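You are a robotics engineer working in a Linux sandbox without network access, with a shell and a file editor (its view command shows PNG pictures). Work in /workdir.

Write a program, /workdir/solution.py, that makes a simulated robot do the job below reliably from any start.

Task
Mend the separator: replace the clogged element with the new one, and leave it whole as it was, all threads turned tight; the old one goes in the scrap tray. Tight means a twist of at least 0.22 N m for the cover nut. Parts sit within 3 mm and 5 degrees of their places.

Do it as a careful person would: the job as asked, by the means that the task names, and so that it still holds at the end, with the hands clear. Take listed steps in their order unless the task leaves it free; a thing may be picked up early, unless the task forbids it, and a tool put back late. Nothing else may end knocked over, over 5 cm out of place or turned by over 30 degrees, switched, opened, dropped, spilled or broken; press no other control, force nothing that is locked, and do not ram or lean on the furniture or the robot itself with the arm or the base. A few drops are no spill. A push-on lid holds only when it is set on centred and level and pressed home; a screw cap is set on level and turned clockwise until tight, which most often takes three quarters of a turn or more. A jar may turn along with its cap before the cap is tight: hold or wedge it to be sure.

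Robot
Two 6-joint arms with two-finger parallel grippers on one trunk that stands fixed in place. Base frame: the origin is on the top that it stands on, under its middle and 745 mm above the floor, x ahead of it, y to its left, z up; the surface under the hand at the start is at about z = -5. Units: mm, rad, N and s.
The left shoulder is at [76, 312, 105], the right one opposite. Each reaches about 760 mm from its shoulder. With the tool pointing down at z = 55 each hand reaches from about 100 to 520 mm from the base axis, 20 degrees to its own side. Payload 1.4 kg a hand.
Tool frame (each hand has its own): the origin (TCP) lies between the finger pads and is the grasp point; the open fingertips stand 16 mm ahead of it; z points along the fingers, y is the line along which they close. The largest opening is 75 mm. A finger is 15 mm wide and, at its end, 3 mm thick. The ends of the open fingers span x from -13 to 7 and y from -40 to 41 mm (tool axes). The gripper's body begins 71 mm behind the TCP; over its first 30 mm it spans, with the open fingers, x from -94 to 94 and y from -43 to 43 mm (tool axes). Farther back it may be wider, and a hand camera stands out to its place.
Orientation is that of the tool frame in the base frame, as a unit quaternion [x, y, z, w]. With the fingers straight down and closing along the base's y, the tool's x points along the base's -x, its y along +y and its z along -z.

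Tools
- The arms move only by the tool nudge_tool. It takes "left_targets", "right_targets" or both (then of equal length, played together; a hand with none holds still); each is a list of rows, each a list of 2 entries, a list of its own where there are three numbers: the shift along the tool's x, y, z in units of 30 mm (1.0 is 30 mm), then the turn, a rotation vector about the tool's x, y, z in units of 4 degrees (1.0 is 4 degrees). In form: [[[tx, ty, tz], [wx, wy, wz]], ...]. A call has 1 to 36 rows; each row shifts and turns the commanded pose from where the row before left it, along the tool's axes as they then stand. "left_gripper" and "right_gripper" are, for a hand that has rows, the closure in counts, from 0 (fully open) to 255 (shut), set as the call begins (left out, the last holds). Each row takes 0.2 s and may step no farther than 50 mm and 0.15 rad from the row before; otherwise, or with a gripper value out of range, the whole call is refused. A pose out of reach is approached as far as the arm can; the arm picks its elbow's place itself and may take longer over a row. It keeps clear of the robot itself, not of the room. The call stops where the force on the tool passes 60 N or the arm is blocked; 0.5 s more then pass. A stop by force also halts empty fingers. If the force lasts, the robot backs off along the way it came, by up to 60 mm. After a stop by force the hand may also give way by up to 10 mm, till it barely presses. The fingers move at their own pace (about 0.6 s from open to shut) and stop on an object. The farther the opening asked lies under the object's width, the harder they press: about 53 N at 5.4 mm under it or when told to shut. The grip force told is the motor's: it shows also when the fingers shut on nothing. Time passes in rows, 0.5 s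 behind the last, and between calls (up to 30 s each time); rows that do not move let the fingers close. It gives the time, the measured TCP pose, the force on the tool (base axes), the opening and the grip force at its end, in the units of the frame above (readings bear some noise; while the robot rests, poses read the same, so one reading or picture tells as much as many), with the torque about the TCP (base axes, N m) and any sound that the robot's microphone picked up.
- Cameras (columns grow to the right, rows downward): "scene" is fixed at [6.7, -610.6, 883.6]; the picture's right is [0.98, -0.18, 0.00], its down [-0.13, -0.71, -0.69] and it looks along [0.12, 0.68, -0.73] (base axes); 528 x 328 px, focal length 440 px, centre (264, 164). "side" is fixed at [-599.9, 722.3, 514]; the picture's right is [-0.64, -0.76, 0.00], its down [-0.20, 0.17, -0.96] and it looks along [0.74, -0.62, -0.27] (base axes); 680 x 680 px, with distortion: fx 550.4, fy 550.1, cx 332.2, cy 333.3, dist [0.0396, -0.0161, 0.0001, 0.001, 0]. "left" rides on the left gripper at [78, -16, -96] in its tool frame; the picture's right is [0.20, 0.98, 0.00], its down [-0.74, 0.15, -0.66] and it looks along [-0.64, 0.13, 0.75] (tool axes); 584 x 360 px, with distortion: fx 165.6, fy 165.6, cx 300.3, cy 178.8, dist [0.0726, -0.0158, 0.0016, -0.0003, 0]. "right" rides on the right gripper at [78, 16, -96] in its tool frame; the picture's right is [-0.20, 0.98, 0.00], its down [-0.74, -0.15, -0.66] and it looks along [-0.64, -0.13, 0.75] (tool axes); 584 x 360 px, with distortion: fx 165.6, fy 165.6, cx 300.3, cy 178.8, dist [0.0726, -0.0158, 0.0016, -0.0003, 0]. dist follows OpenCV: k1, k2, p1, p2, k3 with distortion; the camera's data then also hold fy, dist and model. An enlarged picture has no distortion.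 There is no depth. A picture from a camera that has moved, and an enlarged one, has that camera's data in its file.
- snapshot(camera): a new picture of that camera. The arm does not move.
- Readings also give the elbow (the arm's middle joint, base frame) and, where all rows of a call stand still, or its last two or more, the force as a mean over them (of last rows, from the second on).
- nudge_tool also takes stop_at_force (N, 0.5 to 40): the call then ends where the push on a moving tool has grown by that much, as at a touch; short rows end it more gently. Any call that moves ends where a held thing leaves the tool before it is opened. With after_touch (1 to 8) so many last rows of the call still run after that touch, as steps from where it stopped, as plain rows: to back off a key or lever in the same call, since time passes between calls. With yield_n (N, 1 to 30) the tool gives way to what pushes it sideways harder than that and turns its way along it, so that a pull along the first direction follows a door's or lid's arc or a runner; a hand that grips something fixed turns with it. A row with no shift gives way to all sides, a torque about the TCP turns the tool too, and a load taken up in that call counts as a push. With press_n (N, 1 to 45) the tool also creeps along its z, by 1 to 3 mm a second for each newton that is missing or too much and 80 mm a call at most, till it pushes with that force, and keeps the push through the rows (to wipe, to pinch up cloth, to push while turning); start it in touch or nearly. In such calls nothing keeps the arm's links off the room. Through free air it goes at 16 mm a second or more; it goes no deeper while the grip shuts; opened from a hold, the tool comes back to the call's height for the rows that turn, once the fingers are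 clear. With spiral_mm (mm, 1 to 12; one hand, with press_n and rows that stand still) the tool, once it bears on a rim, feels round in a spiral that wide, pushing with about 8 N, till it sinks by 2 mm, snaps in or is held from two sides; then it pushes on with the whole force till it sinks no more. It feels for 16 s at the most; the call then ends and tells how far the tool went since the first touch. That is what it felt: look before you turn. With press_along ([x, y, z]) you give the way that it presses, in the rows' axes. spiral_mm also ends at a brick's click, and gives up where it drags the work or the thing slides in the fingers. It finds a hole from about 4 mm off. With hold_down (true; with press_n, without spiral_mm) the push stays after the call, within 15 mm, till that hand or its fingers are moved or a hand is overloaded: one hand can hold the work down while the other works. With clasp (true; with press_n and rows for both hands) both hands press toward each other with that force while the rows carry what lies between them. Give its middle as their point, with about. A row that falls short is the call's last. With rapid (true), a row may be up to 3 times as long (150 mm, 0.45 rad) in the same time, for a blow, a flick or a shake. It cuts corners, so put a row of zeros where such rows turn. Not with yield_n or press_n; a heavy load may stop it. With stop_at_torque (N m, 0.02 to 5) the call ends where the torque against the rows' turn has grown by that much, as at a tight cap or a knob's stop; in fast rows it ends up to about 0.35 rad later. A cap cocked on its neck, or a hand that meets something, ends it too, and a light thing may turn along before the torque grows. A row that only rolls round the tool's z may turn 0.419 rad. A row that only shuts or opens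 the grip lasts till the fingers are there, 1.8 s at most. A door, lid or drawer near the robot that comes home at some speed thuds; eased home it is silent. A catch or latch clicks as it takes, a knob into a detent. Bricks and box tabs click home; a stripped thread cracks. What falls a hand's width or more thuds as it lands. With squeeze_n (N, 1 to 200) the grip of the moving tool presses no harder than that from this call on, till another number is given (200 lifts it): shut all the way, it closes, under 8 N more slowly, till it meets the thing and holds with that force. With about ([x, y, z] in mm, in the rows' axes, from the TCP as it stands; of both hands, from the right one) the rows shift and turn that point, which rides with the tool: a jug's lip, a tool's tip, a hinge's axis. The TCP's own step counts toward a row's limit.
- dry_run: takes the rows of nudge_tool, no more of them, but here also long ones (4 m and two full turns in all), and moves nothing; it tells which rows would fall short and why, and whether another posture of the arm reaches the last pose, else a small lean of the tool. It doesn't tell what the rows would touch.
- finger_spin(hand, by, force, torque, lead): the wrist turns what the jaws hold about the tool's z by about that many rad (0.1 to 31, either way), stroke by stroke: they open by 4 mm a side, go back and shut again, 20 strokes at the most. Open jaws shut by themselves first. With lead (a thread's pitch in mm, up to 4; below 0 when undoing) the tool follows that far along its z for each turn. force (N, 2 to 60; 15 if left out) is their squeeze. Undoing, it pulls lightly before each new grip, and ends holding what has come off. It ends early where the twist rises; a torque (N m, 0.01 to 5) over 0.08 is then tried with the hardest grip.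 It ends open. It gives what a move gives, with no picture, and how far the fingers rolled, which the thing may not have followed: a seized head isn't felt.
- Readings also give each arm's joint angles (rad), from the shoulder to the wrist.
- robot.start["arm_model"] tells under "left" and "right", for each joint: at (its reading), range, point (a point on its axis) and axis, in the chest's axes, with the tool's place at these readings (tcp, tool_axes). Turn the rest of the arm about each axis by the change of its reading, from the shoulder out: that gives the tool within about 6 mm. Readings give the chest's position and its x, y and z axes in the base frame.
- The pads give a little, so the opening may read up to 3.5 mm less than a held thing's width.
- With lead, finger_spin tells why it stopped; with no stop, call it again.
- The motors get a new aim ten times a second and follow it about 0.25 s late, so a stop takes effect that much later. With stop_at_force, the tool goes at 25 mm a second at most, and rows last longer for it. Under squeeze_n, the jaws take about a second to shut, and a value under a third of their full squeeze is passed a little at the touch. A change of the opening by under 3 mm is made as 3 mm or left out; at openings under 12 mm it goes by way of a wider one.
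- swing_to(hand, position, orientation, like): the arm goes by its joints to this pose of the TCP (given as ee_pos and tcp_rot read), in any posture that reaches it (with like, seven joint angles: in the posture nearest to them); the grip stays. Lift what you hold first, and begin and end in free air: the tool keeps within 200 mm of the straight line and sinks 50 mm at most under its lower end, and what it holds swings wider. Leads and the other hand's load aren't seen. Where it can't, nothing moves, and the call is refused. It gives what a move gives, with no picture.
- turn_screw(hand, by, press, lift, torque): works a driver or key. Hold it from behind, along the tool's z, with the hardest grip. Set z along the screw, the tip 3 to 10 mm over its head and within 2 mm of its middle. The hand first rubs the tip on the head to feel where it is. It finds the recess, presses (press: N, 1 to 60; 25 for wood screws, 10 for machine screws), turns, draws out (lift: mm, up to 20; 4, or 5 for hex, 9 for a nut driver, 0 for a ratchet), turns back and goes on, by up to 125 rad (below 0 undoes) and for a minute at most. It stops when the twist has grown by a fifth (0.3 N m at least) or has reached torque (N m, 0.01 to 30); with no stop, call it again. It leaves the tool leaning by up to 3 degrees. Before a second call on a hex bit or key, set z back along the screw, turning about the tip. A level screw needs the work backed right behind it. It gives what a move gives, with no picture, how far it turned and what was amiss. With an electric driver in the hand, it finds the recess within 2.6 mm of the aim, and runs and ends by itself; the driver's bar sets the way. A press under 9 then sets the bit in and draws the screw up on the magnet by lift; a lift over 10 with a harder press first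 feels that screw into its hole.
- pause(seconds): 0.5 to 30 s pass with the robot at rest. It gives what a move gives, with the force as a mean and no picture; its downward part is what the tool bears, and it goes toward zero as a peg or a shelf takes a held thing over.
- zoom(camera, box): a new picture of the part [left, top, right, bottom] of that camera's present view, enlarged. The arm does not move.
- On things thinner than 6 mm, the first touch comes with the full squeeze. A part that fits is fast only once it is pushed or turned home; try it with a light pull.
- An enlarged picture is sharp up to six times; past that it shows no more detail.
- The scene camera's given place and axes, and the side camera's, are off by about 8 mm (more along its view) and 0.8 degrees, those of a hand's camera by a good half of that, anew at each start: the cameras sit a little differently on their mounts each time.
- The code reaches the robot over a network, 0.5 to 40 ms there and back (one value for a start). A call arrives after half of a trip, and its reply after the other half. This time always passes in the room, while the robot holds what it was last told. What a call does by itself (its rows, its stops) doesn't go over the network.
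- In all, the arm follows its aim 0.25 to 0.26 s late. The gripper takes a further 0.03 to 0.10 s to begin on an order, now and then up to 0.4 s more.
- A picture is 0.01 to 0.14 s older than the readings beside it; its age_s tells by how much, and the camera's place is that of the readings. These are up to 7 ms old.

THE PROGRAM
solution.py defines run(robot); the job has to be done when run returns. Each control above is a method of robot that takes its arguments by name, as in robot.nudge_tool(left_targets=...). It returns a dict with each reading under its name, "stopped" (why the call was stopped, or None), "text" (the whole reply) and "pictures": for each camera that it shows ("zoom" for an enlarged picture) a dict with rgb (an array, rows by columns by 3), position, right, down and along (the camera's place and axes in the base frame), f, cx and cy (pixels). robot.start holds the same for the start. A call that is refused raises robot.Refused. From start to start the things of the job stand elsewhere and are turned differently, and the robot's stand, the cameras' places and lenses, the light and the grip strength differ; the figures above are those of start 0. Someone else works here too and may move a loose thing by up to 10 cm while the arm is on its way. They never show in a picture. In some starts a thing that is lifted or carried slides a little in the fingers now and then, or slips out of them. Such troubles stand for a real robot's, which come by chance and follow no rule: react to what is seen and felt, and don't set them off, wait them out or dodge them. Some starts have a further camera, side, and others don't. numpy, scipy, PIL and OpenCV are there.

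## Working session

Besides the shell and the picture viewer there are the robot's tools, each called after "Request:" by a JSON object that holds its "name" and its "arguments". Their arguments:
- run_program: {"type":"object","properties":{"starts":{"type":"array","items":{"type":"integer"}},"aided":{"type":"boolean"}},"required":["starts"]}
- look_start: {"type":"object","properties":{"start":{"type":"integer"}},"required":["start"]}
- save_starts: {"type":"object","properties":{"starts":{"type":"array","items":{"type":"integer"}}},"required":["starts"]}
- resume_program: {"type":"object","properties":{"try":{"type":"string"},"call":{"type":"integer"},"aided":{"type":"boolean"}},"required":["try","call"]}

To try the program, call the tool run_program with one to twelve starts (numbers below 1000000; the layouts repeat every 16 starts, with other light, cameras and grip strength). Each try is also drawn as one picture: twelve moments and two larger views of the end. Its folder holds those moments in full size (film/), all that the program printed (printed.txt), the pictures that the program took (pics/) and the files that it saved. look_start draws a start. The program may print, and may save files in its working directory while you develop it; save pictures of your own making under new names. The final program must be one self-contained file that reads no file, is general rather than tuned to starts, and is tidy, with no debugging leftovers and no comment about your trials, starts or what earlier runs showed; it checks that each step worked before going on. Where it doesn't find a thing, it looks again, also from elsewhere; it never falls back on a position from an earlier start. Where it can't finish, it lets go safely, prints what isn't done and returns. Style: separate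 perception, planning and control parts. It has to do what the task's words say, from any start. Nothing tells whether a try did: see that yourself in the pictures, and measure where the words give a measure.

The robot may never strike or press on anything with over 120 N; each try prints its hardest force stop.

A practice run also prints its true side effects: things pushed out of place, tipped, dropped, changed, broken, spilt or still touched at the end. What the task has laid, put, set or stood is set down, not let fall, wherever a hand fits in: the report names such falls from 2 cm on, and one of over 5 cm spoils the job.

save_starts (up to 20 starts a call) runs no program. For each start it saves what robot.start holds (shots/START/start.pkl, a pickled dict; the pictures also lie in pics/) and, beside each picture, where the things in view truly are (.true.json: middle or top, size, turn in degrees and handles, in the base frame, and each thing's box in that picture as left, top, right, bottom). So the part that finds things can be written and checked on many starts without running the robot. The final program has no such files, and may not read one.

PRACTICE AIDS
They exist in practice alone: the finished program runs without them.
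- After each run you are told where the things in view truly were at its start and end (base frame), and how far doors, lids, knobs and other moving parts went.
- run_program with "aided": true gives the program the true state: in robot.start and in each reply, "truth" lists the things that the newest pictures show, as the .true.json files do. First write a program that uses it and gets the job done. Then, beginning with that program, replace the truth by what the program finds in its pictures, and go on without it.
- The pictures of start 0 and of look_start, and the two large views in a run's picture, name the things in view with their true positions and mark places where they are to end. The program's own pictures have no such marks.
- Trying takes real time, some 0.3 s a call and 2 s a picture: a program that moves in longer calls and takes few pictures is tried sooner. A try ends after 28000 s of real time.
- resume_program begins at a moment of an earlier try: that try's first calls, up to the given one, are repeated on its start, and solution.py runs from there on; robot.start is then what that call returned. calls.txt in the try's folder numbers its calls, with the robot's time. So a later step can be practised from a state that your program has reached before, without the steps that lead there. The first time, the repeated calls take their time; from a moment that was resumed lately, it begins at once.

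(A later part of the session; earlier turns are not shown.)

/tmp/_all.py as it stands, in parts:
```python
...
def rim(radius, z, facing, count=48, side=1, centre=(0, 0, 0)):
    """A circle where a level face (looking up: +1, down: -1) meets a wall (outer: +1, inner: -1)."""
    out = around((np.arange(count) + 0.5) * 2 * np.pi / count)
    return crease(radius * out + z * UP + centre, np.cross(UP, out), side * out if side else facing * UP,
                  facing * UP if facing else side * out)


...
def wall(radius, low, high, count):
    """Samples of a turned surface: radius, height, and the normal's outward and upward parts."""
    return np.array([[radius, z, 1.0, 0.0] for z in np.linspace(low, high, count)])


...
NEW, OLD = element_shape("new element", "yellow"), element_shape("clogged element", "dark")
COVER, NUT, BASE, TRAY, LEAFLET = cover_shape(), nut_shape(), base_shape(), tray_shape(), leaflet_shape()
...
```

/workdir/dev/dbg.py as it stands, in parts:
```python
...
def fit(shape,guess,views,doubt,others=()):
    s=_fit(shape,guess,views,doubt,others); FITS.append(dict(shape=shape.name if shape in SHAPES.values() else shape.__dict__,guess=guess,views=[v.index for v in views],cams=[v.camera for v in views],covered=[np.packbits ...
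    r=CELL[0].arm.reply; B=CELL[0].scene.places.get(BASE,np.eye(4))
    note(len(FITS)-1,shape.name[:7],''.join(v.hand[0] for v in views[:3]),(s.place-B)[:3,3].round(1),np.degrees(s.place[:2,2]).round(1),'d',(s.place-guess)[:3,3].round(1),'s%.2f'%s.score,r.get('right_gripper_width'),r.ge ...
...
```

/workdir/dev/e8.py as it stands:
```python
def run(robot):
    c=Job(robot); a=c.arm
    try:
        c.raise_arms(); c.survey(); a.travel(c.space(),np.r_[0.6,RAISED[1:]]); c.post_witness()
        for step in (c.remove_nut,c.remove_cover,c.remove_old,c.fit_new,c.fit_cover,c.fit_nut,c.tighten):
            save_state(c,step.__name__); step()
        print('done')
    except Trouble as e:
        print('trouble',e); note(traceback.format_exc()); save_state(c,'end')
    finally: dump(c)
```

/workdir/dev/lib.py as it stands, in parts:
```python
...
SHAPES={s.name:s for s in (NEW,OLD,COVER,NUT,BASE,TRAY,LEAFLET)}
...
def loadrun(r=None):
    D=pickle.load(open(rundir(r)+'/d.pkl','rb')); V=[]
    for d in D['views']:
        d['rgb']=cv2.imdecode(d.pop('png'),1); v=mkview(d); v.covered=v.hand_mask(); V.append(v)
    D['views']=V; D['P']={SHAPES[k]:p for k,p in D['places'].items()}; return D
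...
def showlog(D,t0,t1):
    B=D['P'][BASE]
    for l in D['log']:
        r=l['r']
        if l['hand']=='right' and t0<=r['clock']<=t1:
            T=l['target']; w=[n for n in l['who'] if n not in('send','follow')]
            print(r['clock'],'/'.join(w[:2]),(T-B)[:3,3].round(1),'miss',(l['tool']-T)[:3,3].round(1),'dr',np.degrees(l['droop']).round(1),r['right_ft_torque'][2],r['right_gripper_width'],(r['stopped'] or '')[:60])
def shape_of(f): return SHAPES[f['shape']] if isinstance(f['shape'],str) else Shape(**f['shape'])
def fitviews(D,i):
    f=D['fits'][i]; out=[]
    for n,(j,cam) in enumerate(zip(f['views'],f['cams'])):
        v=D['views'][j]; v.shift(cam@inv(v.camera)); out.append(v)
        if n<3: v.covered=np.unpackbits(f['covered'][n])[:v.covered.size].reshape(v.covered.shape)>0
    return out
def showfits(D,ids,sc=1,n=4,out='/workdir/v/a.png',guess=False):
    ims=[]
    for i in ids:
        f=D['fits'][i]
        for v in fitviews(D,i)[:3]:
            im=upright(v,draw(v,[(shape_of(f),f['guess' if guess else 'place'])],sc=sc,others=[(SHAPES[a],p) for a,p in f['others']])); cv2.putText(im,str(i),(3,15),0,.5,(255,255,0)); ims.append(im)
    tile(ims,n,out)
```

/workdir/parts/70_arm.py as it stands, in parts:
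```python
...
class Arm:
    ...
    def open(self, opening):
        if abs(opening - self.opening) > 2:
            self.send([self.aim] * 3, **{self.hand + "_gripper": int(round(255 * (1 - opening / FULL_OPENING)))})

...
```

```bash
cd /workdir; grep -v '^[0-9]* separat' runs/017_start9/note.txt | cut -c1-150; grep separat runs/017_start9/note.txt | awk 'NR>16' | awk 'NR%5==0' | cut -c1-120
```

```text
1 new ele rrr [-123.5 -156.9    2.6] [0. 0.] d [1.7 0.2 2.6] s0.62 75.0 78.0
2 scrap t rrr [  65.6 -232.6   -5.3] [0. 0.] d [-0.1 -0.  -5.3] s0.73 75.0 78.0
3 leaflet rrr [271.8  90.6   0.2] [0. 0.] d [-1.  -0.4  0.2] s0.70 75.0 78.0
11 cover n rrr [  0.    0.  157.1] [0. 0.] d [0.  0.  1.1] s0.46 75.0 152.0
19 new ele rrr [-124.8 -157.5    0. ] [0. 0.] d [0.7 1.3 0. ] s0.64 75.0 152.0
20 scrap t rrr [  66.2 -232.8    0. ] [0. 0.] d [2.7 1.6 0. ] s0.72 75.0 152.0
21 leaflet rrr [268.8  89.1   0. ] [0. 0.] d [-1.   0.3  0. ] s0.64 75.0 152.0
STATE remove_nut call 61 175.4
26 cover n rl [  0.   -0.1 157.6] [0. 0.] d [ 0.  -0.1  0.5] s0.65 54.0 181.1
29 cover n rl [ -0.   -0.  158.2] [0. 0.] d [-0.1  0.   0.6] s0.50 37.5 193.8
32 cover n rl [  0.   -0.1 158.6] [0. 0.] d [ 0.1 -0.1  0.5] s0.48 37.6 208.6
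35 cover n rl [ -0.   -0.1 159.1] [0. 0.] d [-0.   0.   0.5] s0.52 37.9 223.2
38 cover n rl [ -0.1   0.  159.6] [0. 0.] d [-0.1  0.1  0.5] s0.50 38.0 238.7
41 cover n rl [  0.   -0.  160.1] [0. 0.] d [ 0.1 -0.1  0.5] s0.51 38.1 253.3
44 cover n rl [  0.   -0.  160.6] [0. 0.] d [-0.   0.   0.5] s0.51 38.1 268.0
47 cover n rl [  0.1   0.  161. ] [0. 0.] d [0.1 0.  0.5] s0.48 38.1 283.3
50 cover n rl [  0.    0.  161.5] [0. 0.] d [-0.  -0.   0.5] s0.49 38.3 297.9
53 cover n rl [ -0.    0.  162.1] [0. 0.] d [-0.   0.   0.5] s0.49 38.1 315.4
56 cover n rl [ -0.1   0.1 162.6] [0. 0.] d [-0.1  0.1  0.5] s0.45 38.0 330.1
59 cover n rl [ -0.    0.  163.1] [0. 0.] d [ 0.  -0.   0.5] s0.46 38.1 345.4
62 cover n rl [ -0.   -0.  163.5] [0. 0.] d [ 0.  -0.   0.5] s0.47 38.0 360.8
65 cover n rl [ -0.   0. 164.] [0. 0.] d [0.  0.  0.5] s0.50 37.9 375.4
68 cover n rl [ -0.    0.  164.6] [0. 0.] d [-0.   0.   0.5] s0.49 37.6 390.2
71 cover n rl [ -0.   0. 165.] [0. 0.] d [ 0.  -0.   0.4] s0.48 37.6 404.8
74 cover n rl [  1.3  -1.  174.2] [0. 0.] d [ 1.3 -1.1  9.2] s0.45 37.7 419.6
77 cover n rl [  2.   -0.9 191.6] [-0.4  0. ] d [1.3 0.1 0.2] s0.48 37.7 424.0
78 cover n r [ 26.1 178.5  38.3] [-0.   0.5] d [ 0.3 -0.5 -0.5] s0.56 37.7 431.8
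79 cover n r [ 28.2 183.1  -1.7] [0. 0.] d [ 0.4  0.8 -1.1] s0.64 54.6 443.4
STATE remove_cover call 225 443.4
82 filter  rl [-0.1  0.  42.8] [0. 0.] d [-0.1  0.  -0.2] s0.48 59.6 451.2
85 filter  rl [ 0. -0. 43.] [0. 0.] d [ 0.1 -0.1  0.2] s0.53 59.6 454.1
88 filter  rl [  0.4   0.1 193.4] [-0.2 -0.1] d [0.7 0.4 0.8] s0.44 34.9 472.6
89 filter  r [142.7 -61.7  33.2] [1.1 0.4] d [-0.7 -0.3 -0.8] s0.51 34.9 477.8
90 filter  r [148.  -57.3   0.3] [0. 0.] d [-1.1 -0.1 -0.3] s0.47 59.9 488.4
STATE remove_old call 274 488.4
93 clogged rl [ 0.3 -0.4 42.5] [0. 0.] d [ 0.3 -0.4 -0.5] s0.52 74.9 492.9
96 clogged rl [ 0.2 -0.5 42.5] [0. 0.] d [-0.1 -0.1  0.1] s0.47 74.9 495.7
99 clogged rl [  0.7   2.5 191.7] [-0.4 -3.3] d [1.2 2.8 1.4] s0.40 57.0 514.3
100 clogged r [  66.1 -233.4   63.5] [2.9 0.7] d [-0.9 -0.3 -0.9] s0.54 57.0 520.9
101 clogged r [  67.4 -233.     3.6] [0. 0.] d [-1.1  0.4 -1.7] s0.68 75.0 533.5
STATE fit_new call 325 533.5
102 new ele r [-122.  -156.3    0.6] [0. 0.] d [2.9 1.1 0.6] s0.68 75.0 538.6
103 new ele r [-122.5 -155.9    0.1] [0. 0.] d [-0.6  0.4 -0.5] s0.64 75.0 541.0
104 new ele r [-123.2 -155.2   36.8] [ 0.9 -0.1] d [-0.3 -0.5  1.1] s0.55 56.1 550.3
107 new ele rl [ -0.5   2.6 194.1] [-1.1 -1.6] d [-0.8  0.   0.6] s0.34 56.1 555.6
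110 new ele rl [ -0.   -2.5 176.7] [-0.4  1.4] d [ 0.5 -1.7 -0.3] s0.48 56.1 563.6
113 new ele rl [  1.    1.  177.5] [-0.6 -0.5] d [0.6 0.9 0.1] s0.45 56.1 568.7
116 new ele rl [  0.2   1.1 175.9] [-0.3 -0.5] d [ 0.1  1.3 -1.1] s0.47 56.1 572.4
119 new ele rl [  0.2  -0.8 172.6] [0.2 0.6] d [ 0.1 -0.6 -4. ] s0.46 56.0 573.9
122 new ele rl [ 0.5  1.9 43.3] [-0.2 -1. ] d [-0.2  0.4 -0.6] s0.46 56.1 589.9
125 new ele rl [-0.4 -0.7 42.6] [0. 0.] d [-0.3 -1.2 -3.6] s0.58 75.0 594.6
STATE fit_cover call 405 594.6
126 filter  r [147.7 -56.9  -0.1] [0. 0.] d [-0.3  0.4 -0.4] s0.45 60.1 600.2
127 filter  r [148.1 -57.    0. ] [0. 0.] d [ 0.3 -0.2  0.1] s0.48 60.1 602.6
128 filter  r [147.5 -57.6  35.5] [0.4 0.8] d [ 0.2 -1.   0.2] s0.55 34.1 613.4
131 filter  rl [  0.3   1.  191.7] [-0.5 -0.7] d [ 0.6  0.1 -0.4] s0.53 34.1 619.5
134 filter  rl [  0.4   0.9 132.7] [ 0.2 -0.2] d [-0.4  0.4  0.4] s0.55 34.1 631.7
137 filter  rl [-0.4 -0.  81.8] [-0.1  0.2] d [-0.2 -0.5 -1. ] s0.51 34.1 639.1
140 filter  rl [ 0.6  0.8 42.9] [-0.1 -0.2] d [-0.2 -0.4 -0.1] s0.53 34.1 647.0
143 filter  rl [ 0.4 -0.2 42.4] [0. 0.] d [-0.9  1.1  0. ] s0.48 60.1 651.5
STATE fit_nut call 475 651.5
144 cover n r [ 27.2 183.4  -2.7] [0. 0.] d [-0.9  0.3 -1. ] s0.63 54.1 659.5
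145 cover n r [ 25.5 184.   -1.2] [0. 0.] d [-1.7  0.5  1.5] s0.55 54.1 662.1
146 cover n r [ 24.8 184.   34.3] [-0.2  0.6] d [ 0.8 -1.2  0.5] s0.55 37.8 673.7
149 cover n rl [ -0.6   2.3 188.4] [-0.2  0.4] d [ 0.9  1.5 -0.5] s0.53 37.8 678.9
152 cover n rl [ -1.4   0.4 177.7] [-0.1  0.1] d [-1.3  0.1  0.2] s0.51 37.8 682.0
155 cover n rl [ -0.2  -0.2 176.6] [ 0.1 -0. ] d [-0.   0.  -0.3] s0.52 37.8 683.8
158 cover n rl [ -0.    0.2 164.5] [-0.1 -0. ] d [ 1.2 -0.8  0.4] s0.51 37.8 689.1
STATE tighten call 517 692.9
161 cover n rl [  0.2   0.4 163.9] [-0.3 -0. ] d [-1.4  1.2 -1. ] s0.49 37.7 712.8
164 cover n rl [  0.4   0.3 163.4] [-0.3 -0. ] d [ 0.2 -0.  -0.5] s0.49 37.6 734.6
167 cover n rl [  0.2   0.4 162.9] [-0.3 -0. ] d [-0.2  0.1 -0.4] s0.49 37.7 755.7
170 cover n rl [  0.4   0.4 162.6] [-0.3 -0. ] d [ 0.2 -0.  -0.4] s0.52 38.0 777.2
173 cover n rl [  0.5   0.4 162.1] [-0.3 -0. ] d [ 0.  -0.  -0.5] s0.51 38.1 798.5
176 cover n rl [  0.2   0.4 161.5] [-0.3 -0. ] d [-0.3 -0.  -0.6] s0.50 38.0 819.2
179 cover n rl [  0.4   0.4 161.1] [-0.3 -0. ] d [ 0.2  0.  -0.5] s0.52 38.0 840.6
182 cover n rl [  0.3   0.4 160.5] [-0.3 -0. ] d [-0.1 -0.  -0.6] s0.51 37.8 861.6
185 cover n rl [  0.4   0.5 160.2] [-0.3 -0. ] d [ 0.1  0.1 -0.3] s0.55 37.7 882.6
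188 cover n rl [  0.1   0.4 159.6] [-0.3 -0. ] d [-0.2 -0.1 -0.6] s0.53 37.7 904.3
191 cover n rl [  0.1   0.4 159.1] [-0.3 -0. ] d [-0.   0.  -0.4] s0.52 37.5 928.2
194 cover n rl [  0.2   0.3 158.5] [-0.3 -0. ] d [ 0.1 -0.1 -0.6] s0.49 37.5 949.9
197 cover n rl [  0.4   0.4 158.2] [-0.3 -0. ] d [ 0.2  0.1 -0.3] s0.53 37.7 971.1
200 cover n rl [  0.5   0.3 157.5] [-0.3 -0. ] d [ 0.1 -0.1 -0.7] s0.52 37.9 992.3
203 cover n rl [  0.5   0.3 157.2] [-0.3 -0. ] d [-0.   0.  -0.2] s0.53 37.9 1013.7
206 cover n rl [  0.4   0.4 156.6] [-0.3 -0. ] d [-0.   0.  -0.6] s0.53 38.0 1035.4
209 cover n rl [  0.4   0.3 156.2] [-0.3 -0. ] d [-0.1 -0.1 -0.4] s0.54 37.9 1057.8
212 cover n rl [  0.5   0.3 155.8] [-0.3 -0. ] d [ 0.1 -0.  -0.5] s0.53 37.7 1078.5
215 cover n rl [  0.8  -0.  155.4] [-0.3 -0. ] d [ 0.3 -0.3 -0.4] s0.49 37.5 1092.8
218 cover n rl [  0.6   0.1 155.4] [-0.3 -0. ] d [-0.2  0.1  0. ] s0.52 38.1 1105.4
221 cover n rl [  0.8   0.2 155.5] [-0.3 -0. ] d [0.2 0.1 0.1] s0.52 54.1 1109.3
28 separat l [ 1.2 -1.  -1.3] [0. 0.] d [ 1.2 -1.  -1.3] s0.41 37.5 193.8
36 separat r [ 0.9  0.3 -0.7] [0. 0.] d [ 0.9  0.3 -0.7] s0.37 38.0 238.7
43 separat l [ 1.2 -1.  -1.2] [0. 0.] d [ 1.2 -1.  -1.2] s0.41 38.1 268.0
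51 separat r [ 1.  -0.1 -0.6] [0. 0.] d [ 1.  -0.1 -0.6] s0.39 38.1 315.4
58 separat l [ 1.2 -1.1 -1.2] [0. 0.] d [ 1.2 -1.1 -1.2] s0.42 38.1 345.4
66 separat r [ 0.7  0.1 -1. ] [0. 0.] d [ 0.7  0.1 -1. ] s0.38 37.6 390.2
73 separat l [ 1.1 -1.  -1.1] [0. 0.] d [ 1.1 -1.  -1.1] s0.41 37.7 419.6
83 separat r [-0.2  0.3  0.6] [0. 0.] d [-0.2  0.3  0.6] s0.36 59.6 454.1
92 separat l [ 0.  -0.1 -0. ] [0. 0.] d [ 0.  -0.1 -0. ] s0.66 74.9 492.9
105 separat r [ 0.7 -1.1  0.2] [0. 0.] d [ 0.7 -1.1  0.2] s0.33 56.1 555.6
112 separat l [ 0.  -0.  -0.3] [0. 0.] d [ 0.  -0.  -0.3] s0.42 56.1 568.7
120 separat r [ 0.7 -0.5  0.3] [0. 0.] d [ 0.7 -0.5  0.3] s0.63 56.1 589.9
130 separat l [-0.1 -1.  -0.3] [0. 0.] d [-0.1 -1.  -0.3] s0.54 34.1 619.5
138 separat r [0.  0.2 0.7] [0. 0.] d [0.  0.2 0.7] s0.36 34.1 647.0
148 separat l [-0.1 -0.2  0.2] [0. 0.] d [-0.1 -0.2  0.2] s0.44 37.8 678.9
156 separat r [-0.3 -0.6 -0.2] [0. 0.] d [-0.3 -0.6 -0.2] s0.46 37.8 689.1
163 separat l [ 0.  -0.8 -0.2] [0. 0.] d [ 0.  -0.8 -0.2] s0.45 37.6 734.6
171 separat r [-0.  -0.6  0.1] [0. 0.] d [-0.  -0.6  0.1] s0.42 38.1 798.5
178 separat l [ 0.6 -1.3 -0.6] [0. 0.] d [ 0.6 -1.3 -0.6] s0.44 38.0 840.6
186 separat r [-0.7 -0.3  0.2] [0. 0.] d [-0.7 -0.3  0.2] s0.40 37.7 904.3
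193 separat l [-0.4  0.   0.4] [0. 0.] d [-0.4  0.   0.4] s0.43 37.5 949.9
201 separat r [ 0.3 -0.5 -0.2] [0. 0.] d [ 0.3 -0.5 -0.2] s0.41 37.9 1013.7
208 separat l [ 0.6 -1.2 -0.6] [0. 0.] d [ 0.6 -1.2 -0.6] s0.44 37.9 1057.8
216 separat r [-0.6  0.1  0.2] [0. 0.] d [-0.6  0.1  0.2] s0.38 38.1 1105.4
```

```bash
cd /workdir && ls -l --time-style=full-iso runs/017_start9 runs/017_start0 runs/008_start*/calls.txt | cut -c24-; nproc; free -g | head -2; df -h /workdir | tail -1; du -sh runs/017_start9; cd dev; cat > t23.py <<'E'
from lib import *
D=loadrun('017_start9'); showlog(D,451,480); showlog(D,556,595);showlog(D,1078,1110)
E
python t23.py
```

```text
t 1650 1970-01-01 00:00:00.000000000 +0000 runs/008_start11/calls.txt
t 2250 1970-01-01 00:00:00.000000000 +0000 runs/008_start12/calls.txt
t 2227 1970-01-01 00:00:00.000000000 +0000 runs/008_start13/calls.txt
t 2203 1970-01-01 00:00:00.000000000 +0000 runs/008_start14/calls.txt
t 2272 1970-01-01 00:00:00.000000000 +0000 runs/008_start15/calls.txt
t 2185 1970-01-01 00:00:00.000000000 +0000 runs/008_start2/calls.txt
t 2250 1970-01-01 00:00:00.000000000 +0000 runs/008_start9/calls.txt



t    1057 1970-01-01 00:00:00.000000000 +0000 calls.txt
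t 3092273 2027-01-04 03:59:21.138456831 +0000 d.pkl
t    4096 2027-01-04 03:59:27.530457137 +0000 film
t 1644295 1970-01-01 00:00:00.000000000 +0000 film.png
t    1706 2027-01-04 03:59:13.486456465 +0000 note.txt
t    4096 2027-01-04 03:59:04.025929745 +0000 pics
t     718 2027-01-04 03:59:21.138456831 +0000 printed.txt
t   78028 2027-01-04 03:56:54.898957761 +0000 solution.py



t    19190 1970-01-01 00:00:00.000000000 +0000 calls.txt
t 26520086 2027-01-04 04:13:47.022498226 +0000 d.pkl
t     4096 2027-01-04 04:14:10.042499326 +0000 film
t  1627286 1970-01-01 00:00:00.000000000 +0000 film.png
t     4101 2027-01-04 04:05:21.654367264 +0000 fit_cover.state
t     4101 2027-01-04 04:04:23.306852120 +0000 fit_new.state
t     4101 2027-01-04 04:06:20.749124302 +0000 fit_nut.state
t    17210 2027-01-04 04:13:46.782498214 +0000 note.txt
t    12288 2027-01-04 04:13:45.857221884 +0000 pics
t        5 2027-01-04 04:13:46.782498214 +0000 printed.txt
t     4100 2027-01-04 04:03:04.116175007 +0000 remove_cover.state
t     3941 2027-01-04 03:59:28.159882557 +0000 remove_nut.state
t     4101 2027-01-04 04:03:44.587425153 +0000 remove_old.state
t    78028 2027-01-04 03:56:54.121469882 +0000 solution.py
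t     4025 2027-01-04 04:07:00.966478814 +0000 tighten.state
2
               total        used        free      shared  buff/cache   available
Mem:               3           0           3           0           0           3
/dev/vda        252G  2.6G   79G   4% /
85M	runs/017_start9
451.2 sweep/travel [-21.5 -59.5 194.5] miss [ 1.5 -0.5  2.1] dr [0. 0. 0. 0. 0. 0.] 0.16 59.6 
453.4 line/settle [ -5.7 -15.6 165.1] miss [ 2.2 -1.1  1.1] dr [0. 0. 0. 0. 0. 0.] 0.04 59.6 
454.1 settle/take [ -5.7 -15.6 165.1] miss [0.2 0.4 0.9] dr [ 0.1 -0.   0.2 -0.3 -0.3  0. ] 0.04 59.6 
455.7 line/settle [ -1.3  -3.7 157.4] miss [ 1.1 -0.7  1.9] dr [ 0.1 -0.   0.2 -0.3 -0.3  0. ] -0.09 59.6 
456.4 settle/take [ -1.3  -3.7 157.4] miss [ 0.1 -0.1  2.5] dr [ 0.2  0.1  0.3 -0.4 -0.2  0. ] -0.03 59.6 
457.1 settle/take [ -1.3  -3.7 157.4] miss [-0.   0.7 -0.4] dr [ 0.2  0.3  0.3 -0.3 -0.3  0. ] 0.03 59.6 
460.0 shut/take [ -1.3  -3.7 157.4] miss [ 0.1  0.7 -0.4] dr [ 0.2  0.3  0.3 -0.3 -0.3  0. ] 0.04 34.9 
460.8 glide/lift [ -1.3  -3.7 161.3] miss [-0.2 -0.3 -0.6] dr [ 0.2  0.2  0.3 -0.3 -0.2  0. ] -0.02 34.9 
461.5 glide/lift [ -1.3  -3.7 165.3] miss [-0.7 -0.3 -1.1] dr [ 0.2  0.2  0.3 -0.3 -0.2  0. ] -0.01 34.9 
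462.2 glide/lift [ -1.3  -3.7 169.3] miss [-0.6 -0.3 -0.7] dr [ 0.1  0.1  0.3 -0.4 -0.3 -0. ] -0.01 34.9 
463.0 glide/lift [ -1.3  -3.7 179.1] miss [ 0.  -0.5  0.1] dr [ 0.1  0.1  0.3 -0.5 -0.2 -0.1] -0.13 34.9 
463.7 glide/lift [ -1.3  -3.7 188.9] miss [-0.9 -0.8 -1.5] dr [ 0.2  0.1  0.4 -0.7 -0.2 -0.1] 0.02 34.9 
464.5 glide/lift [ -1.3  -3.7 198.7] miss [-0.5 -2.8 -3. ] dr [ 0.1  0.1  0.4 -0.9 -0.1 -0.1] -0.02 34.9 
465.2 glide/lift [ -1.3  -3.7 208.5] miss [ 0.3 -1.7 -2. ] dr [ 0.2  0.1  0.4 -1.4 -0.1  0. ] 0.0 34.9 
465.9 glide/lift [ -1.3  -3.7 218.3] miss [ 0.  -0.4  0.7] dr [ 0.3  0.1  0.3 -1.5  0.1  0.1] 0.02 34.9 
466.6 glide/lift [ -1.3  -3.7 228.1] miss [ 1.4 -0.5 -2. ] dr [ 0.3  0.2  0.2 -1.5  0.1  0.2] -0.04 34.9 
467.3 glide/lift [ -1.3  -3.7 237.8] miss [-0.4  0.4 -0.4] dr [ 0.4  0.1  0.2 -1.5 -0.1  0.2] 0.08 34.9 
468.1 glide/lift [ -1.3  -3.7 247.6] miss [-0.4  0.5  0.8] dr [ 0.2  0.   0.3 -1.7 -0.3  0.2] -0.04 34.9 
468.8 glide/lift [ -1.3  -3.7 257.4] miss [-0.3  0.4  0.4] dr [ 0.2 -0.1  0.5 -1.9 -0.2  0.1] 0.0 34.9 
469.5 glide/lift [ -1.3  -3.7 267.2] miss [0.  0.9 0.5] dr [ 0.3 -0.2  0.6 -2.  -0.1  0. ] -0.02 34.9 
470.2 glide/lift [ -1.3  -3.7 277. ] miss [-0.9  0.4 -0.4] dr [ 0.3 -0.2  0.7 -1.9  0.  -0. ] 0.02 34.9 
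470.9 glide/lift [ -1.3  -3.7 286.8] miss [ 0.8 -0.3 -0.5] dr [ 0.2 -0.3  0.7 -1.9  0.   0. ] 0.01 34.9 
471.6 glide/lift [ -1.3  -3.7 296.6] miss [-0.1 -0.3 -0.1] dr [ 0.3 -0.3  0.7 -1.9  0.   0.1] 0.01 34.9 
472.6 glide/lift [ -1.3  -3.7 306.4] miss [-0.3  0.4  0.2] dr [ 0.3 -0.2  0.6 -1.9  0.1  0.2] 0.16 34.9 
475.3 sweep/travel [142.5 -62.4 341.5] miss [-0.1  0.3  0.2] dr [ 0.3 -0.2  0.6 -1.9  0.1  0.2] -0.08 34.9 
477.8 sweep/travel [142.5 -62.4 148.2] miss [-1.3 -1.  -1. ] dr [ 0.3 -0.2  0.6 -1.9  0.1  0.2] -0.04 34.9 
478.8 glide/lower [142.3 -62.5 141.1] miss [-0.2 -0.3  0.3] dr [ 0.2 -0.1  0.6 -2.1 -0.2 -0. ] -0.1 34.9 
479.6 glide/lower [142.1 -62.5 134.1] miss [-0.4 -1.5 -1.5] dr [ 0.2 -0.   0.4 -1.9 -0.2 -0. ] -0.07 34.9 
557.1 glide/mount [  0.1   0.5 245.1] miss [ 0.2  0.5 -1.6] dr [ 0.1  0.   0.8 -0.6 -0.3  0.2] -0.03 56.1 
557.8 glide/mount [  0.9   1.1 237.3] miss [ 0.   0.9 -0.3] dr [ 0.2 -0.   0.7 -0.4 -0.1  0.3] 0.05 56.1 
558.5 line/settle [  0.9   1.1 237.3] miss [ 0.   0.9 -0.3] dr [ 0.2 -0.   0.7 -0.4 -0.1  0.3] 0.01 56.1 
559.2 settle/centre [  0.9   1.1 237.3] miss [-0.   0.8 -0.3] dr [ 0.2 -0.1  0.7 -0.3 -0.2  0.3] -0.01 56.1 
560.0 settle/centre [  0.9   1.1 237.3] miss [ 0.3  0.7 -0.3] dr [ 0.2 -0.2  0.7 -0.3 -0.   0.3] 0.01 56.1 
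560.7 settle/centre [  0.9   1.1 237.3] miss [-0.4  0.5 -0.4] dr [ 0.2 -0.2  0.7 -0.2 -0.1  0.3] 0.05 56.1 
561.4 settle/centre [  0.9   1.1 237.3] miss [-0.3  0.1 -0.8] dr [ 0.2 -0.3  0.7 -0.2 -0.1  0.2] 0.04 56.1 
562.1 settle/centre [  0.9   1.1 237.3] miss [-0.8 -0.8  0.2] dr [ 0.1 -0.3  0.7 -0.3 -0.1  0.2] -0.05 56.1 
562.9 settle/centre [  0.9   1.1 237.3] miss [-0.2 -0.8  0. ] dr [ 0.1 -0.3  0.8 -0.4 -0.1  0.2] 0.0 56.1 
563.6 settle/centre [  0.9   1.1 237.3] miss [-0.5 -0.6  0. ] dr [ 0.1 -0.3  0.8 -0.6 -0.1  0.2] -0.03 56.1 
565.1 line/settle [  0.9   1.5 237.6] miss [-0.9 -0.6  1.3] dr [ 0.1 -0.3  0.8 -0.6 -0.1  0.2] 0.06 56.1 
565.8 settle/centre [  0.9   1.5 237.6] miss [-0.8 -0.9  1. ] dr [ 0.1 -0.1  0.8 -0.6 -0.1  0.2] 0.09 56.1 
566.5 settle/centre [  0.9   1.5 237.6] miss [-0.4 -0.3 -0.3] dr [ 0.1  0.1  0.7 -0.5 -0.   0.1] -0.07 56.1 
567.2 settle/centre [  0.9   1.5 237.6] miss [0.2 0.2 0.6] dr [ 0.1  0.1  0.6 -0.5  0.1 -0. ] -0.02 56.1 
568.0 settle/centre [  0.9   1.5 237.6] miss [-0.4  0.7  0.6] dr [ 0.1  0.1  0.6 -0.5 -0.  -0. ] 0.09 56.1 
568.7 settle/centre [  0.9   1.5 237.6] miss [0.4 0.2 0.4] dr [ 0.   0.1  0.7 -0.5 -0.  -0. ] -0.02 56.1 
570.2 line/settle [  1.    1.2 237.5] miss [ 0.7 -0.2 -0.3] dr [ 0.   0.1  0.7 -0.5 -0.  -0. ] 0.01 56.1 
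570.9 settle/centre [  1.    1.2 237.5] miss [ 0.7 -0.2 -0.2] dr [ 0.1  0.   0.7 -0.5 -0.1 -0. ] -0.05 56.1 
571.6 settle/centre [  1.    1.2 237.5] miss [0.1 0.5 1.4] dr [ 0.1  0.   0.8 -0.6 -0.2 -0.1] -0.03 56.1 
572.4 settle/centre [  1.    1.2 237.5] miss [ 0.1 -0.1  0. ] dr [ 0.  -0.1  1.  -0.7 -0.3 -0.2] -0.1 56.1 
573.9 line/settle [  1.2   0.6 238.7] miss [ 0.  -0.1 -0.5] dr [ 0.  -0.1  1.  -0.7 -0.3 -0.2] 0.02 56.0 
575.5 glide/lower [  1.2   0.6 230.9] miss [-0.3 -0.2 -0.4] dr [ 0.1 -0.1  1.  -0.7 -0.2 -0.1] 0.0 56.0 
576.2 glide/lower [  1.1   0.6 223.2] miss [ 0.1  0.3 -0.6] dr [ 0.1 -0.2  1.1 -0.9 -0.2  0. ] 0.02 56.0 
577.0 glide/lower [  1.1   0.6 215.4] miss [-0.8 -0.6  0.6] dr [ 0.1 -0.2  1.  -0.8 -0.1 -0. ] 0.1 56.0 
577.7 glide/lower [  1.1   0.6 207.7] miss [ 0.3 -0.8 -1.4] dr [ 0.1  0.   0.8 -0.7 -0.1 -0.1] -0.01 56.0 
578.4 glide/lower [  1.1   0.6 199.9] miss [0.3 0.4 0.9] dr [ 0.1  0.1  0.6 -0.5 -0.2 -0.2] -0.02 56.0 
579.1 glide/lower [  1.    0.6 192.1] miss [ 0.7 -0.6  0. ] dr [ 0.1  0.1  0.7 -0.5 -0.3 -0.1] -0.06 56.0 
579.8 glide/lower [  1.    0.6 184.4] miss [-0.  -0.   1.4] dr [ 0.1  0.1  0.7 -0.6 -0.2 -0. ] 0.0 56.0 
580.5 glide/lower [  1.    0.6 176.6] miss [-0.5 -0.4 -0.3] dr [ 0.1  0.1  0.8 -0.7 -0.2  0. ] 0.0 56.0 
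581.2 glide/lower [  1.    0.5 168.9] miss [-0.  -0.4  1.4] dr [ 0.1  0.2  0.7 -0.6 -0.3  0.1] -0.03 56.0 
582.0 glide/lower [  0.9   0.5 161.1] miss [-0.5 -0.   0.5] dr [ 0.2  0.3  0.8 -0.8 -0.1  0.1] 0.0 56.0 
582.7 glide/lower [  0.9   0.5 153.4] miss [ 0.3  0.1 -0. ] dr [ 0.2  0.3  0.9 -0.9  0.1  0.1] 0.01 56.0 
583.4 glide/lower [  0.9   0.5 145.6] miss [ 0.7 -0.  -3.3] dr [ 0.2  0.3  0.8 -0.7  0.1 -0. ] -0.1 56.0 
584.1 glide/lower [  0.9   0.5 137.9] miss [ 0.1  0.3 -0.3] dr [ 0.3  0.1  0.6 -0.5  0.  -0.1] -0.01 56.0 
584.8 glide/lower [  0.8   0.5 130.1] miss [-0.3 -0.  -0. ] dr [ 0.3 -0.   0.8 -0.8 -0.  -0.1] 0.0 56.0 
585.5 glide/lower [  0.8   0.5 122.3] miss [-0.2  0.5  1. ] dr [ 0.2 -0.1  0.9 -0.9 -0.1 -0.2] 0.0 56.0 
586.2 glide/lower [  0.8   0.5 114.6] miss [-0.5  0.5  1.8] dr [ 0.2 -0.   0.9 -0.9 -0.1 -0.2] -0.08 56.0 
587.0 glide/lower [  0.8   0.5 112.5] miss [-0.5  0.4  0.2] dr [ 0.1  0.1  1.  -0.9 -0.1 -0.1] 0.05 56.0 
587.7 glide/lower [  0.8   0.5 110.5] miss [-0.2  0.4 -0.6] dr [ 0.1  0.1  1.  -0.9 -0.1 -0.1] 0.05 56.0 
588.4 glide/lower [  0.8   0.5 108.5] miss [0.7 0.2 1.5] dr [ 0.   0.1  0.9 -0.7 -0.1 -0. ] -0.03 56.0 
589.1 glide/lower [  0.8   0.5 106.6] miss [-0.6  0.4  3.5] dr [ 0.1  0.1  1.  -0.7 -0.   0. ] 0.08 56.0 
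589.9 glide/lower [  0.8   0.5 104.6] miss [0.5 1.  5. ] dr [ 0.   0.3  1.2 -1.  -0.1 -0. ] -0.14 56.1 
591.6 relax/let_go [  0.8   0.5 104.6] miss [ 0.1 -0.1  7.9] dr [ 0.   0.3  1.2 -1.  -0.1 -0. ] 0.04 56.1 
592.9 open/let_go [  1.3   1.5 109.6] miss [0.2 0.4 3.9] dr [0. 0. 0. 0. 0. 0.] 0.06 75.0 
594.6 line/let_go [-17.1 -49.  154.4] miss [1.6 0.2 2.8] dr [0. 0. 0. 0. 0. 0.] -0.04 75.0 
1078.5 relax/tighten [  1.1   0.4 176.8] miss [-0.   1.   0.4] dr [-0.1  0.1 -0.3  0.5 -0.  -0.1] 0.02 37.7 
1080.7 open/regrip_nut [  1.2   1.3 177. ] miss [ 0.4 -0.1 -0.5] dr [0. 0. 0. 0. 0. 0.] 0.01 53.7 
1081.4 line/regrip_nut [  1.4   0.4 177.8] miss [ 0.6  0.9 -1.1] dr [0. 0. 0. 0. 0. 0.] 0.04 53.7 
1085.5 arc/regrip_nut [ -1.1   1.  177.9] miss [ 0.1  2.3 -0.3] dr [0. 0. 0. 0. 0. 0.] -0.07 53.7 
1086.2 line/settle [ -1.1   1.  176.4] miss [ 0.9  2.  -2. ] dr [0. 0. 0. 0. 0. 0.] -0.04 53.7 
1087.0 settle/regrip_nut [ -1.1   1.  176.4] miss [ 0.2  0.6 -2.5] dr [-0.1 -0.2  0.   0.2 -0.2 -0.1] -0.06 53.7 
1087.7 settle/regrip_nut [ -1.1   1.  176.4] miss [ 0.5 -0.3 -1.2] dr [-0.2 -0.2 -0.1  0.5 -0.4 -0.3] -0.04 53.7 
1090.2 shut/regrip_nut [ -1.1   1.  176.4] miss [ 0.5 -0.2 -0.4] dr [-0.2 -0.2 -0.1  0.5 -0.4 -0.3] -0.08 37.7 
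1091.4 arc/tighten [ -0.8   1.2 176.4] miss [ 0.1  0.7 -0.2] dr [-0.2 -0.2 -0.1  0.5 -0.4 -0.3] 0.47 37.5 
1092.1 arc/tighten [ -0.8   1.2 176.4] miss [-1.4  1.2 -0.4] dr [-0.2 -0.2 -0.1  0.5 -0.4 -0.3] 0.54 37.5 
1092.8 relax/tighten [ -0.8   1.2 176.4] miss [-1.   1.2 -0.8] dr [-0.2 -0.2 -0.1  0.5 -0.4 -0.3] 0.11 37.5 
1095.2 open/regrip_nut [ -2.2   2.4 175.9] miss [-0.3  0.2 -0.2] dr [0. 0. 0. 0. 0. 0.] 0.1 54.5 
1095.9 line/regrip_nut [ -0.8   1.3 177.5] miss [ 0.6  1.1 -0.6] dr [0. 0. 0. 0. 0. 0.] 0.09 54.5 
1097.0 arc/regrip_nut [ -1.1   1.  177.5] miss [ 0.7  2.  -0.7] dr [0. 0. 0. 0. 0. 0.] -0.08 54.5 
1097.8 line/settle [ -1.1   0.9 176. ] miss [ 0.1  2.1 -1.8] dr [0. 0. 0. 0. 0. 0.] 0.09 54.5 
1098.6 settle/regrip_nut [ -1.1   0.9 176. ] miss [ 1.4  1.3 -2. ] dr [-0.1 -0.1 -0.1  0.4 -0.1 -0.2] -0.02 54.5 
1099.3 settle/regrip_nut [ -1.1   0.9 176. ] miss [ 0.5  0.  -1.5] dr [-0.2 -0.2 -0.2  0.7 -0.3 -0.4] -0.02 54.5 
1100.0 settle/regrip_nut [ -1.1   0.9 176. ] miss [ 0.1 -0.7  1. ] dr [-0.2 -0.2 -0.2  0.8 -0.5 -0.5] -0.02 54.5 
1102.5 shut/regrip_nut [ -1.1   0.9 176. ] miss [ 0.  -0.3  1. ] dr [-0.2 -0.2 -0.2  0.8 -0.5 -0.5] 0.09 37.9 
1103.2 arc/tighten [ -1.1   0.9 176. ] miss [-0.8  0.1  1.2] dr [-0.2 -0.2 -0.2  0.8 -0.5 -0.5] 0.49 38.1 
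1104.0 arc/tighten [ -1.1   1.  176. ] miss [-0.8  0.1  0.9] dr [-0.2 -0.2 -0.2  0.8 -0.5 -0.5] 0.47 38.1 
1104.7 arc/tighten [ -1.   1. 176.] miss [-1.  0.  1.] dr [-0.2 -0.2 -0.2  0.8 -0.5 -0.5] 0.82 38.2 
1105.4 relax/tighten [ -1.   1. 176.] miss [-1.1  0.2  1. ] dr [-0.2 -0.2 -0.2  0.8 -0.5 -0.5] 0.07 38.1 
1107.6 open/tighten [ -2.   1. 177.] miss [ 0.   0.2 -0. ] dr [0. 0. 0. 0. 0. 0.] 0.12 54.1 
1109.3 line/tighten [ 26.2 -36.8 228.7] miss [ 0.5  2.3 -1.8] dr [0. 0. 0. 0. 0. 0.] -0.07 54.1 
```

```bash
cd /workdir
ls shots; cd dev; python -c "
from lib import *
D=loadrun('017_start9'); showfits(D,[107,110,113,119],n=4)
print(open(glob.glob('../shots/0/pics/*scene.true.json')[0]).read()[:900])"
```

```text
0
1
10
1003
11
12
13
14
15
16
17
2
3
32
4
5
5018
6
7
77777
8
9
{"time_s": 0.0, "things": [{"name": "new element", "centre": [28.0, -112.0, 36.0], "size": [58.0, 57.0, 82.0], "yaw": 161.0, "tilt": 0, "foot_top_z": [-5.0, 77.0], "box": [221, 245, 248, 287]}, {"name": "filter cover", "centre": [127.0, 111.0, 94.0], "size": [84.0, 84.0, 112.0], "yaw": -83.0, "tilt": 0, "foot_top_z": [38.0, 150.0], "box": [245, 153, 279, 197]}, {"name": "cover nut", "centre": [127.0, 111.0, 164.0], "size": [39.0, 39.0, 24.0], "yaw": -174.0, "tilt": 0, "foot_top_z": [152.0, 176.0], "box": [253, 142, 270, 158]}, {"name": "clogged element", "centre": [127.0, 111.0, 79.0], "size": [58.0, 57.0, 82.0], "yaw": -83.0, "tilt": 0, "foot_top_z": [38.0, 120.0], "box": [250, 157, 273, 194]}, {"name": "scrap", "top": [187.0, -123.0, -1.0], "size": [174.0, 134.0], "yaw": -83.0}, {"name": "scrap tray", "centre": [187.0, -123.0, 12.0], "size": [180.0, 140.0, 35.0], "yaw": -83.0, "tilt": 
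```

View /workdir/v/a.png

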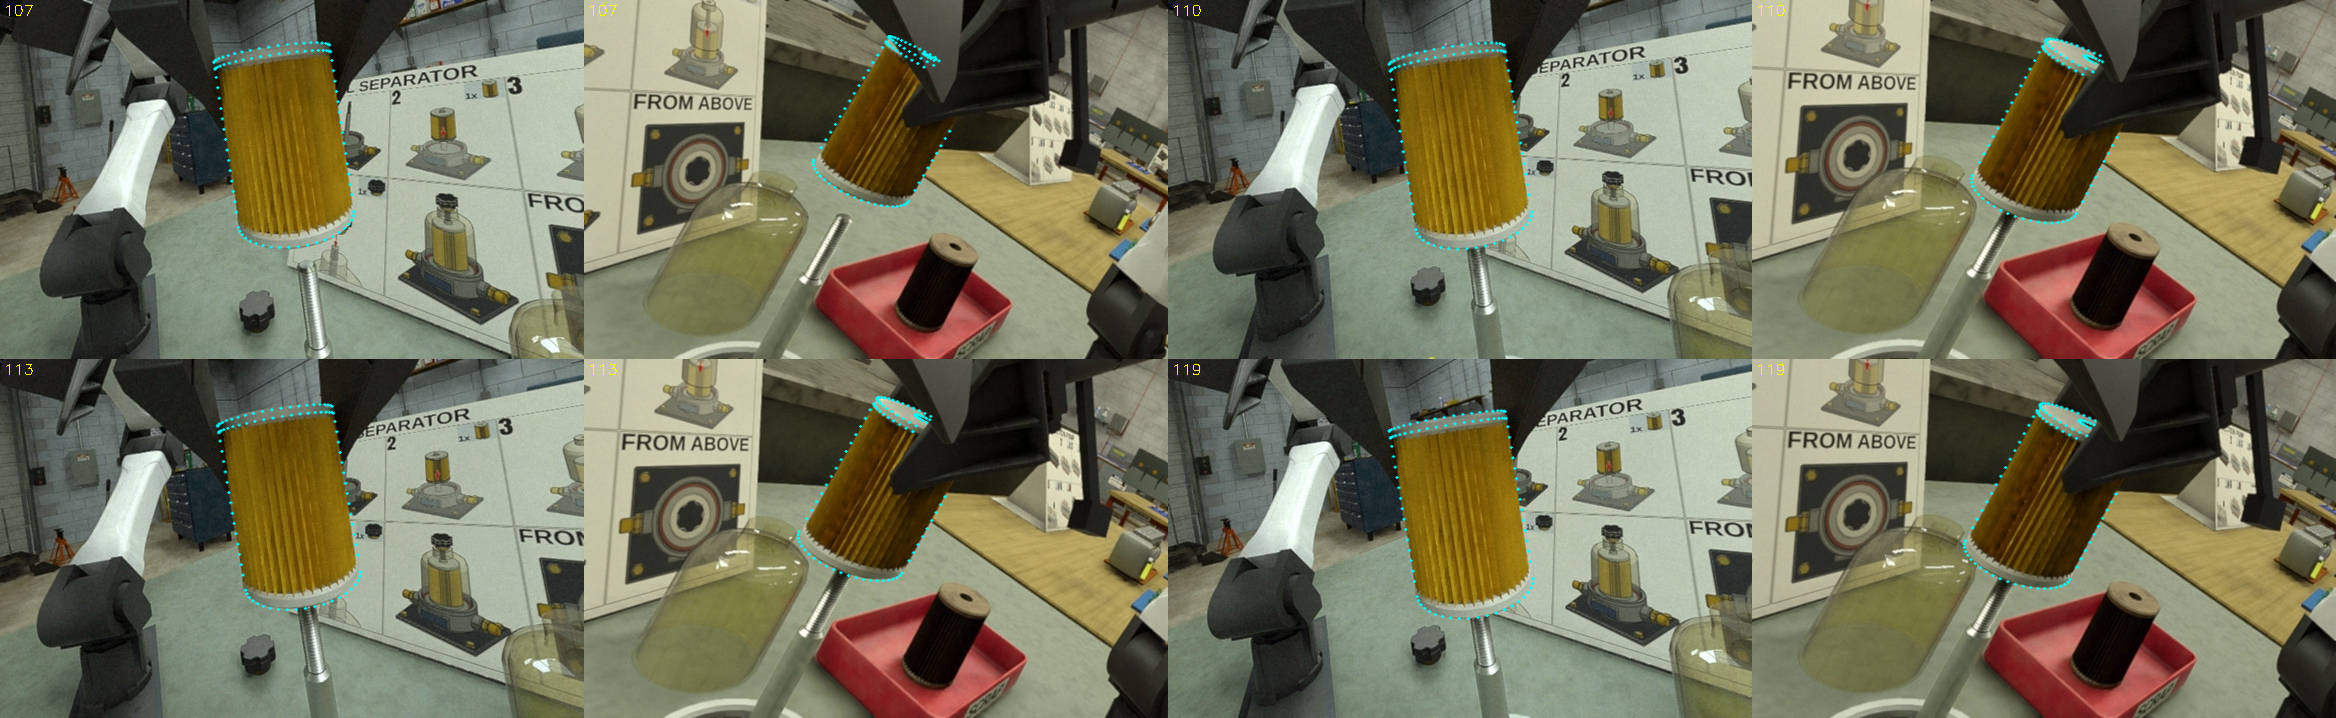

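```bash
cd /workdir/dev; cat > t25.py <<'E'
from lib import *
D=loadrun('017_start9')
L=[l for l in D['log'] if l['hand']=='right']
print([round((b['tool']-a['tool'])[2,3],1) for a,b in zip(L,L[1:]) if 'unscrew' in b['who'] and 'shut' in a['who']])
print([(b['r']['right_ft_torque'][2]) for a,b in zip(L,L[1:]) if 'tighten' in b['who'] and 'regrip_nut' not in b['who'] and 'arc' in b['who']][-60:])
def el(r,rc): 
    e=[rim(rc,81.3,1),rim(7.7,82.,1,24,side=0),rim(rc,.7,-1),rim(rc,78,0)]
    return replace(NEW,edges=np.vstack(e),turned=wall(r,8,74,14))
for r,rc in ((29,29),(28.6,29),(28.2,29),(27.8,29),(28.2,28.6),(28.6,28.6)):
    out=[]
    for i in (93,99,102,104,107,110,113,116,119,122,125):
        f=D['fits'][i]; s=fit(el(r,rc),f['guess'],fitviews(D,i),f['doubt'],[(SHAPES[a],p) for a,p in f['others']]); out.append((s.score,np.degrees(s.place[1,2]),(s.place-D['P'][BASE])[1,3]))
    out=np.array(out); print(r,rc,out[:,0].mean().round(3),out[:,0],'\n  ',out[4:,1],out[4:,2])
E
python t25.py
```

```text
[np.float64(0.6), np.float64(0.4), np.float64(0.5), np.float64(0.1), np.float64(0.2), np.float64(0.0), np.float64(0.2), np.float64(0.2), np.float64(0.5), np.float64(0.6), np.float64(0.6), np.float64(0.5), np.float64(0.6), np.float64(0.4), np.float64(0.3), np.float64(9.0)]
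[0.16, 0.11, 0.17, 0.08, 0.13, 0.12, 0.17, 0.14, 0.12, 0.08, 0.07, 0.13, 0.12, 0.11, 0.2, 0.15, 0.04, 0.18, 0.08, 0.06, 0.04, 0.07, 0.08, 0.1, 0.14, 0.11, 0.16, -0.07, 0.11, 0.12, 0.08, 0.19, 0.14, 0.14, 0.18, 0.12, 0.06, 0.05, 0.07, 0.18, 0.14, 0.11, 0.1, 0.13, 0.08, 0.07, 0.05, 0.13, 0.14, 0.12, 0.19, 0.08, 0.11, 0.15, 0.05, 0.47, 0.54, 0.49, 0.47, 0.82]
29 29 0.501 [0.53 0.42 0.68 0.55 0.37 0.48 0.47 0.48 0.48 0.47 0.58] 
   [-2.29  0.41 -0.47 -0.53  0.57 -1.03  0.  ] [ 2.95 -1.24  0.99  1.03 -0.79  1.95 -0.69]
28.6 29 0.526 [0.58 0.43 0.71 0.55 0.38 0.49 0.48 0.5  0.51 0.53 0.62] 
   [-2.56  1.32 -0.66  0.3   0.31 -0.3   0.  ] [ 2.69 -2.47  1.18 -0.25 -0.58  0.72 -0.51]
28.2 29 0.44 [0.5  0.38 0.68 0.43 0.29 0.39 0.36 0.42 0.41 0.39 0.58] 
   [-2.8   1.56 -0.3  -0.45  0.36 -0.2   0.  ] [ 2.67 -2.17  1.64  1.66 -2.55  0.02 -0.67]
27.8 29 0.431 [0.47 0.36 0.66 0.44 0.27 0.4  0.34 0.43 0.41 0.39 0.57] 
   [-1.95  0.31 -0.76 -0.44  0.39 -0.01  0.  ] [ 2.38 -0.43  2.66  1.67 -2.5  -0.34 -0.66]
28.2 28.6 0.442 [0.44 0.38 0.61 0.54 0.3  0.38 0.37 0.41 0.44 0.44 0.55] 
   [-1.84  1.36 -0.09  0.56  0.7  -0.05  0.  ] [ 1.88 -2.13  0.85 -0.34 -1.03  0.31 -0.42]
28.6 28.6 0.529 [0.56 0.43 0.69 0.56 0.4  0.5  0.48 0.53 0.52 0.53 0.61] 
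   [-1.81  1.45  0.12  0.44  0.57 -0.09  0.  ] [ 2.18 -2.49  0.47 -0.3  -0.8   0.64 -0.39]
```

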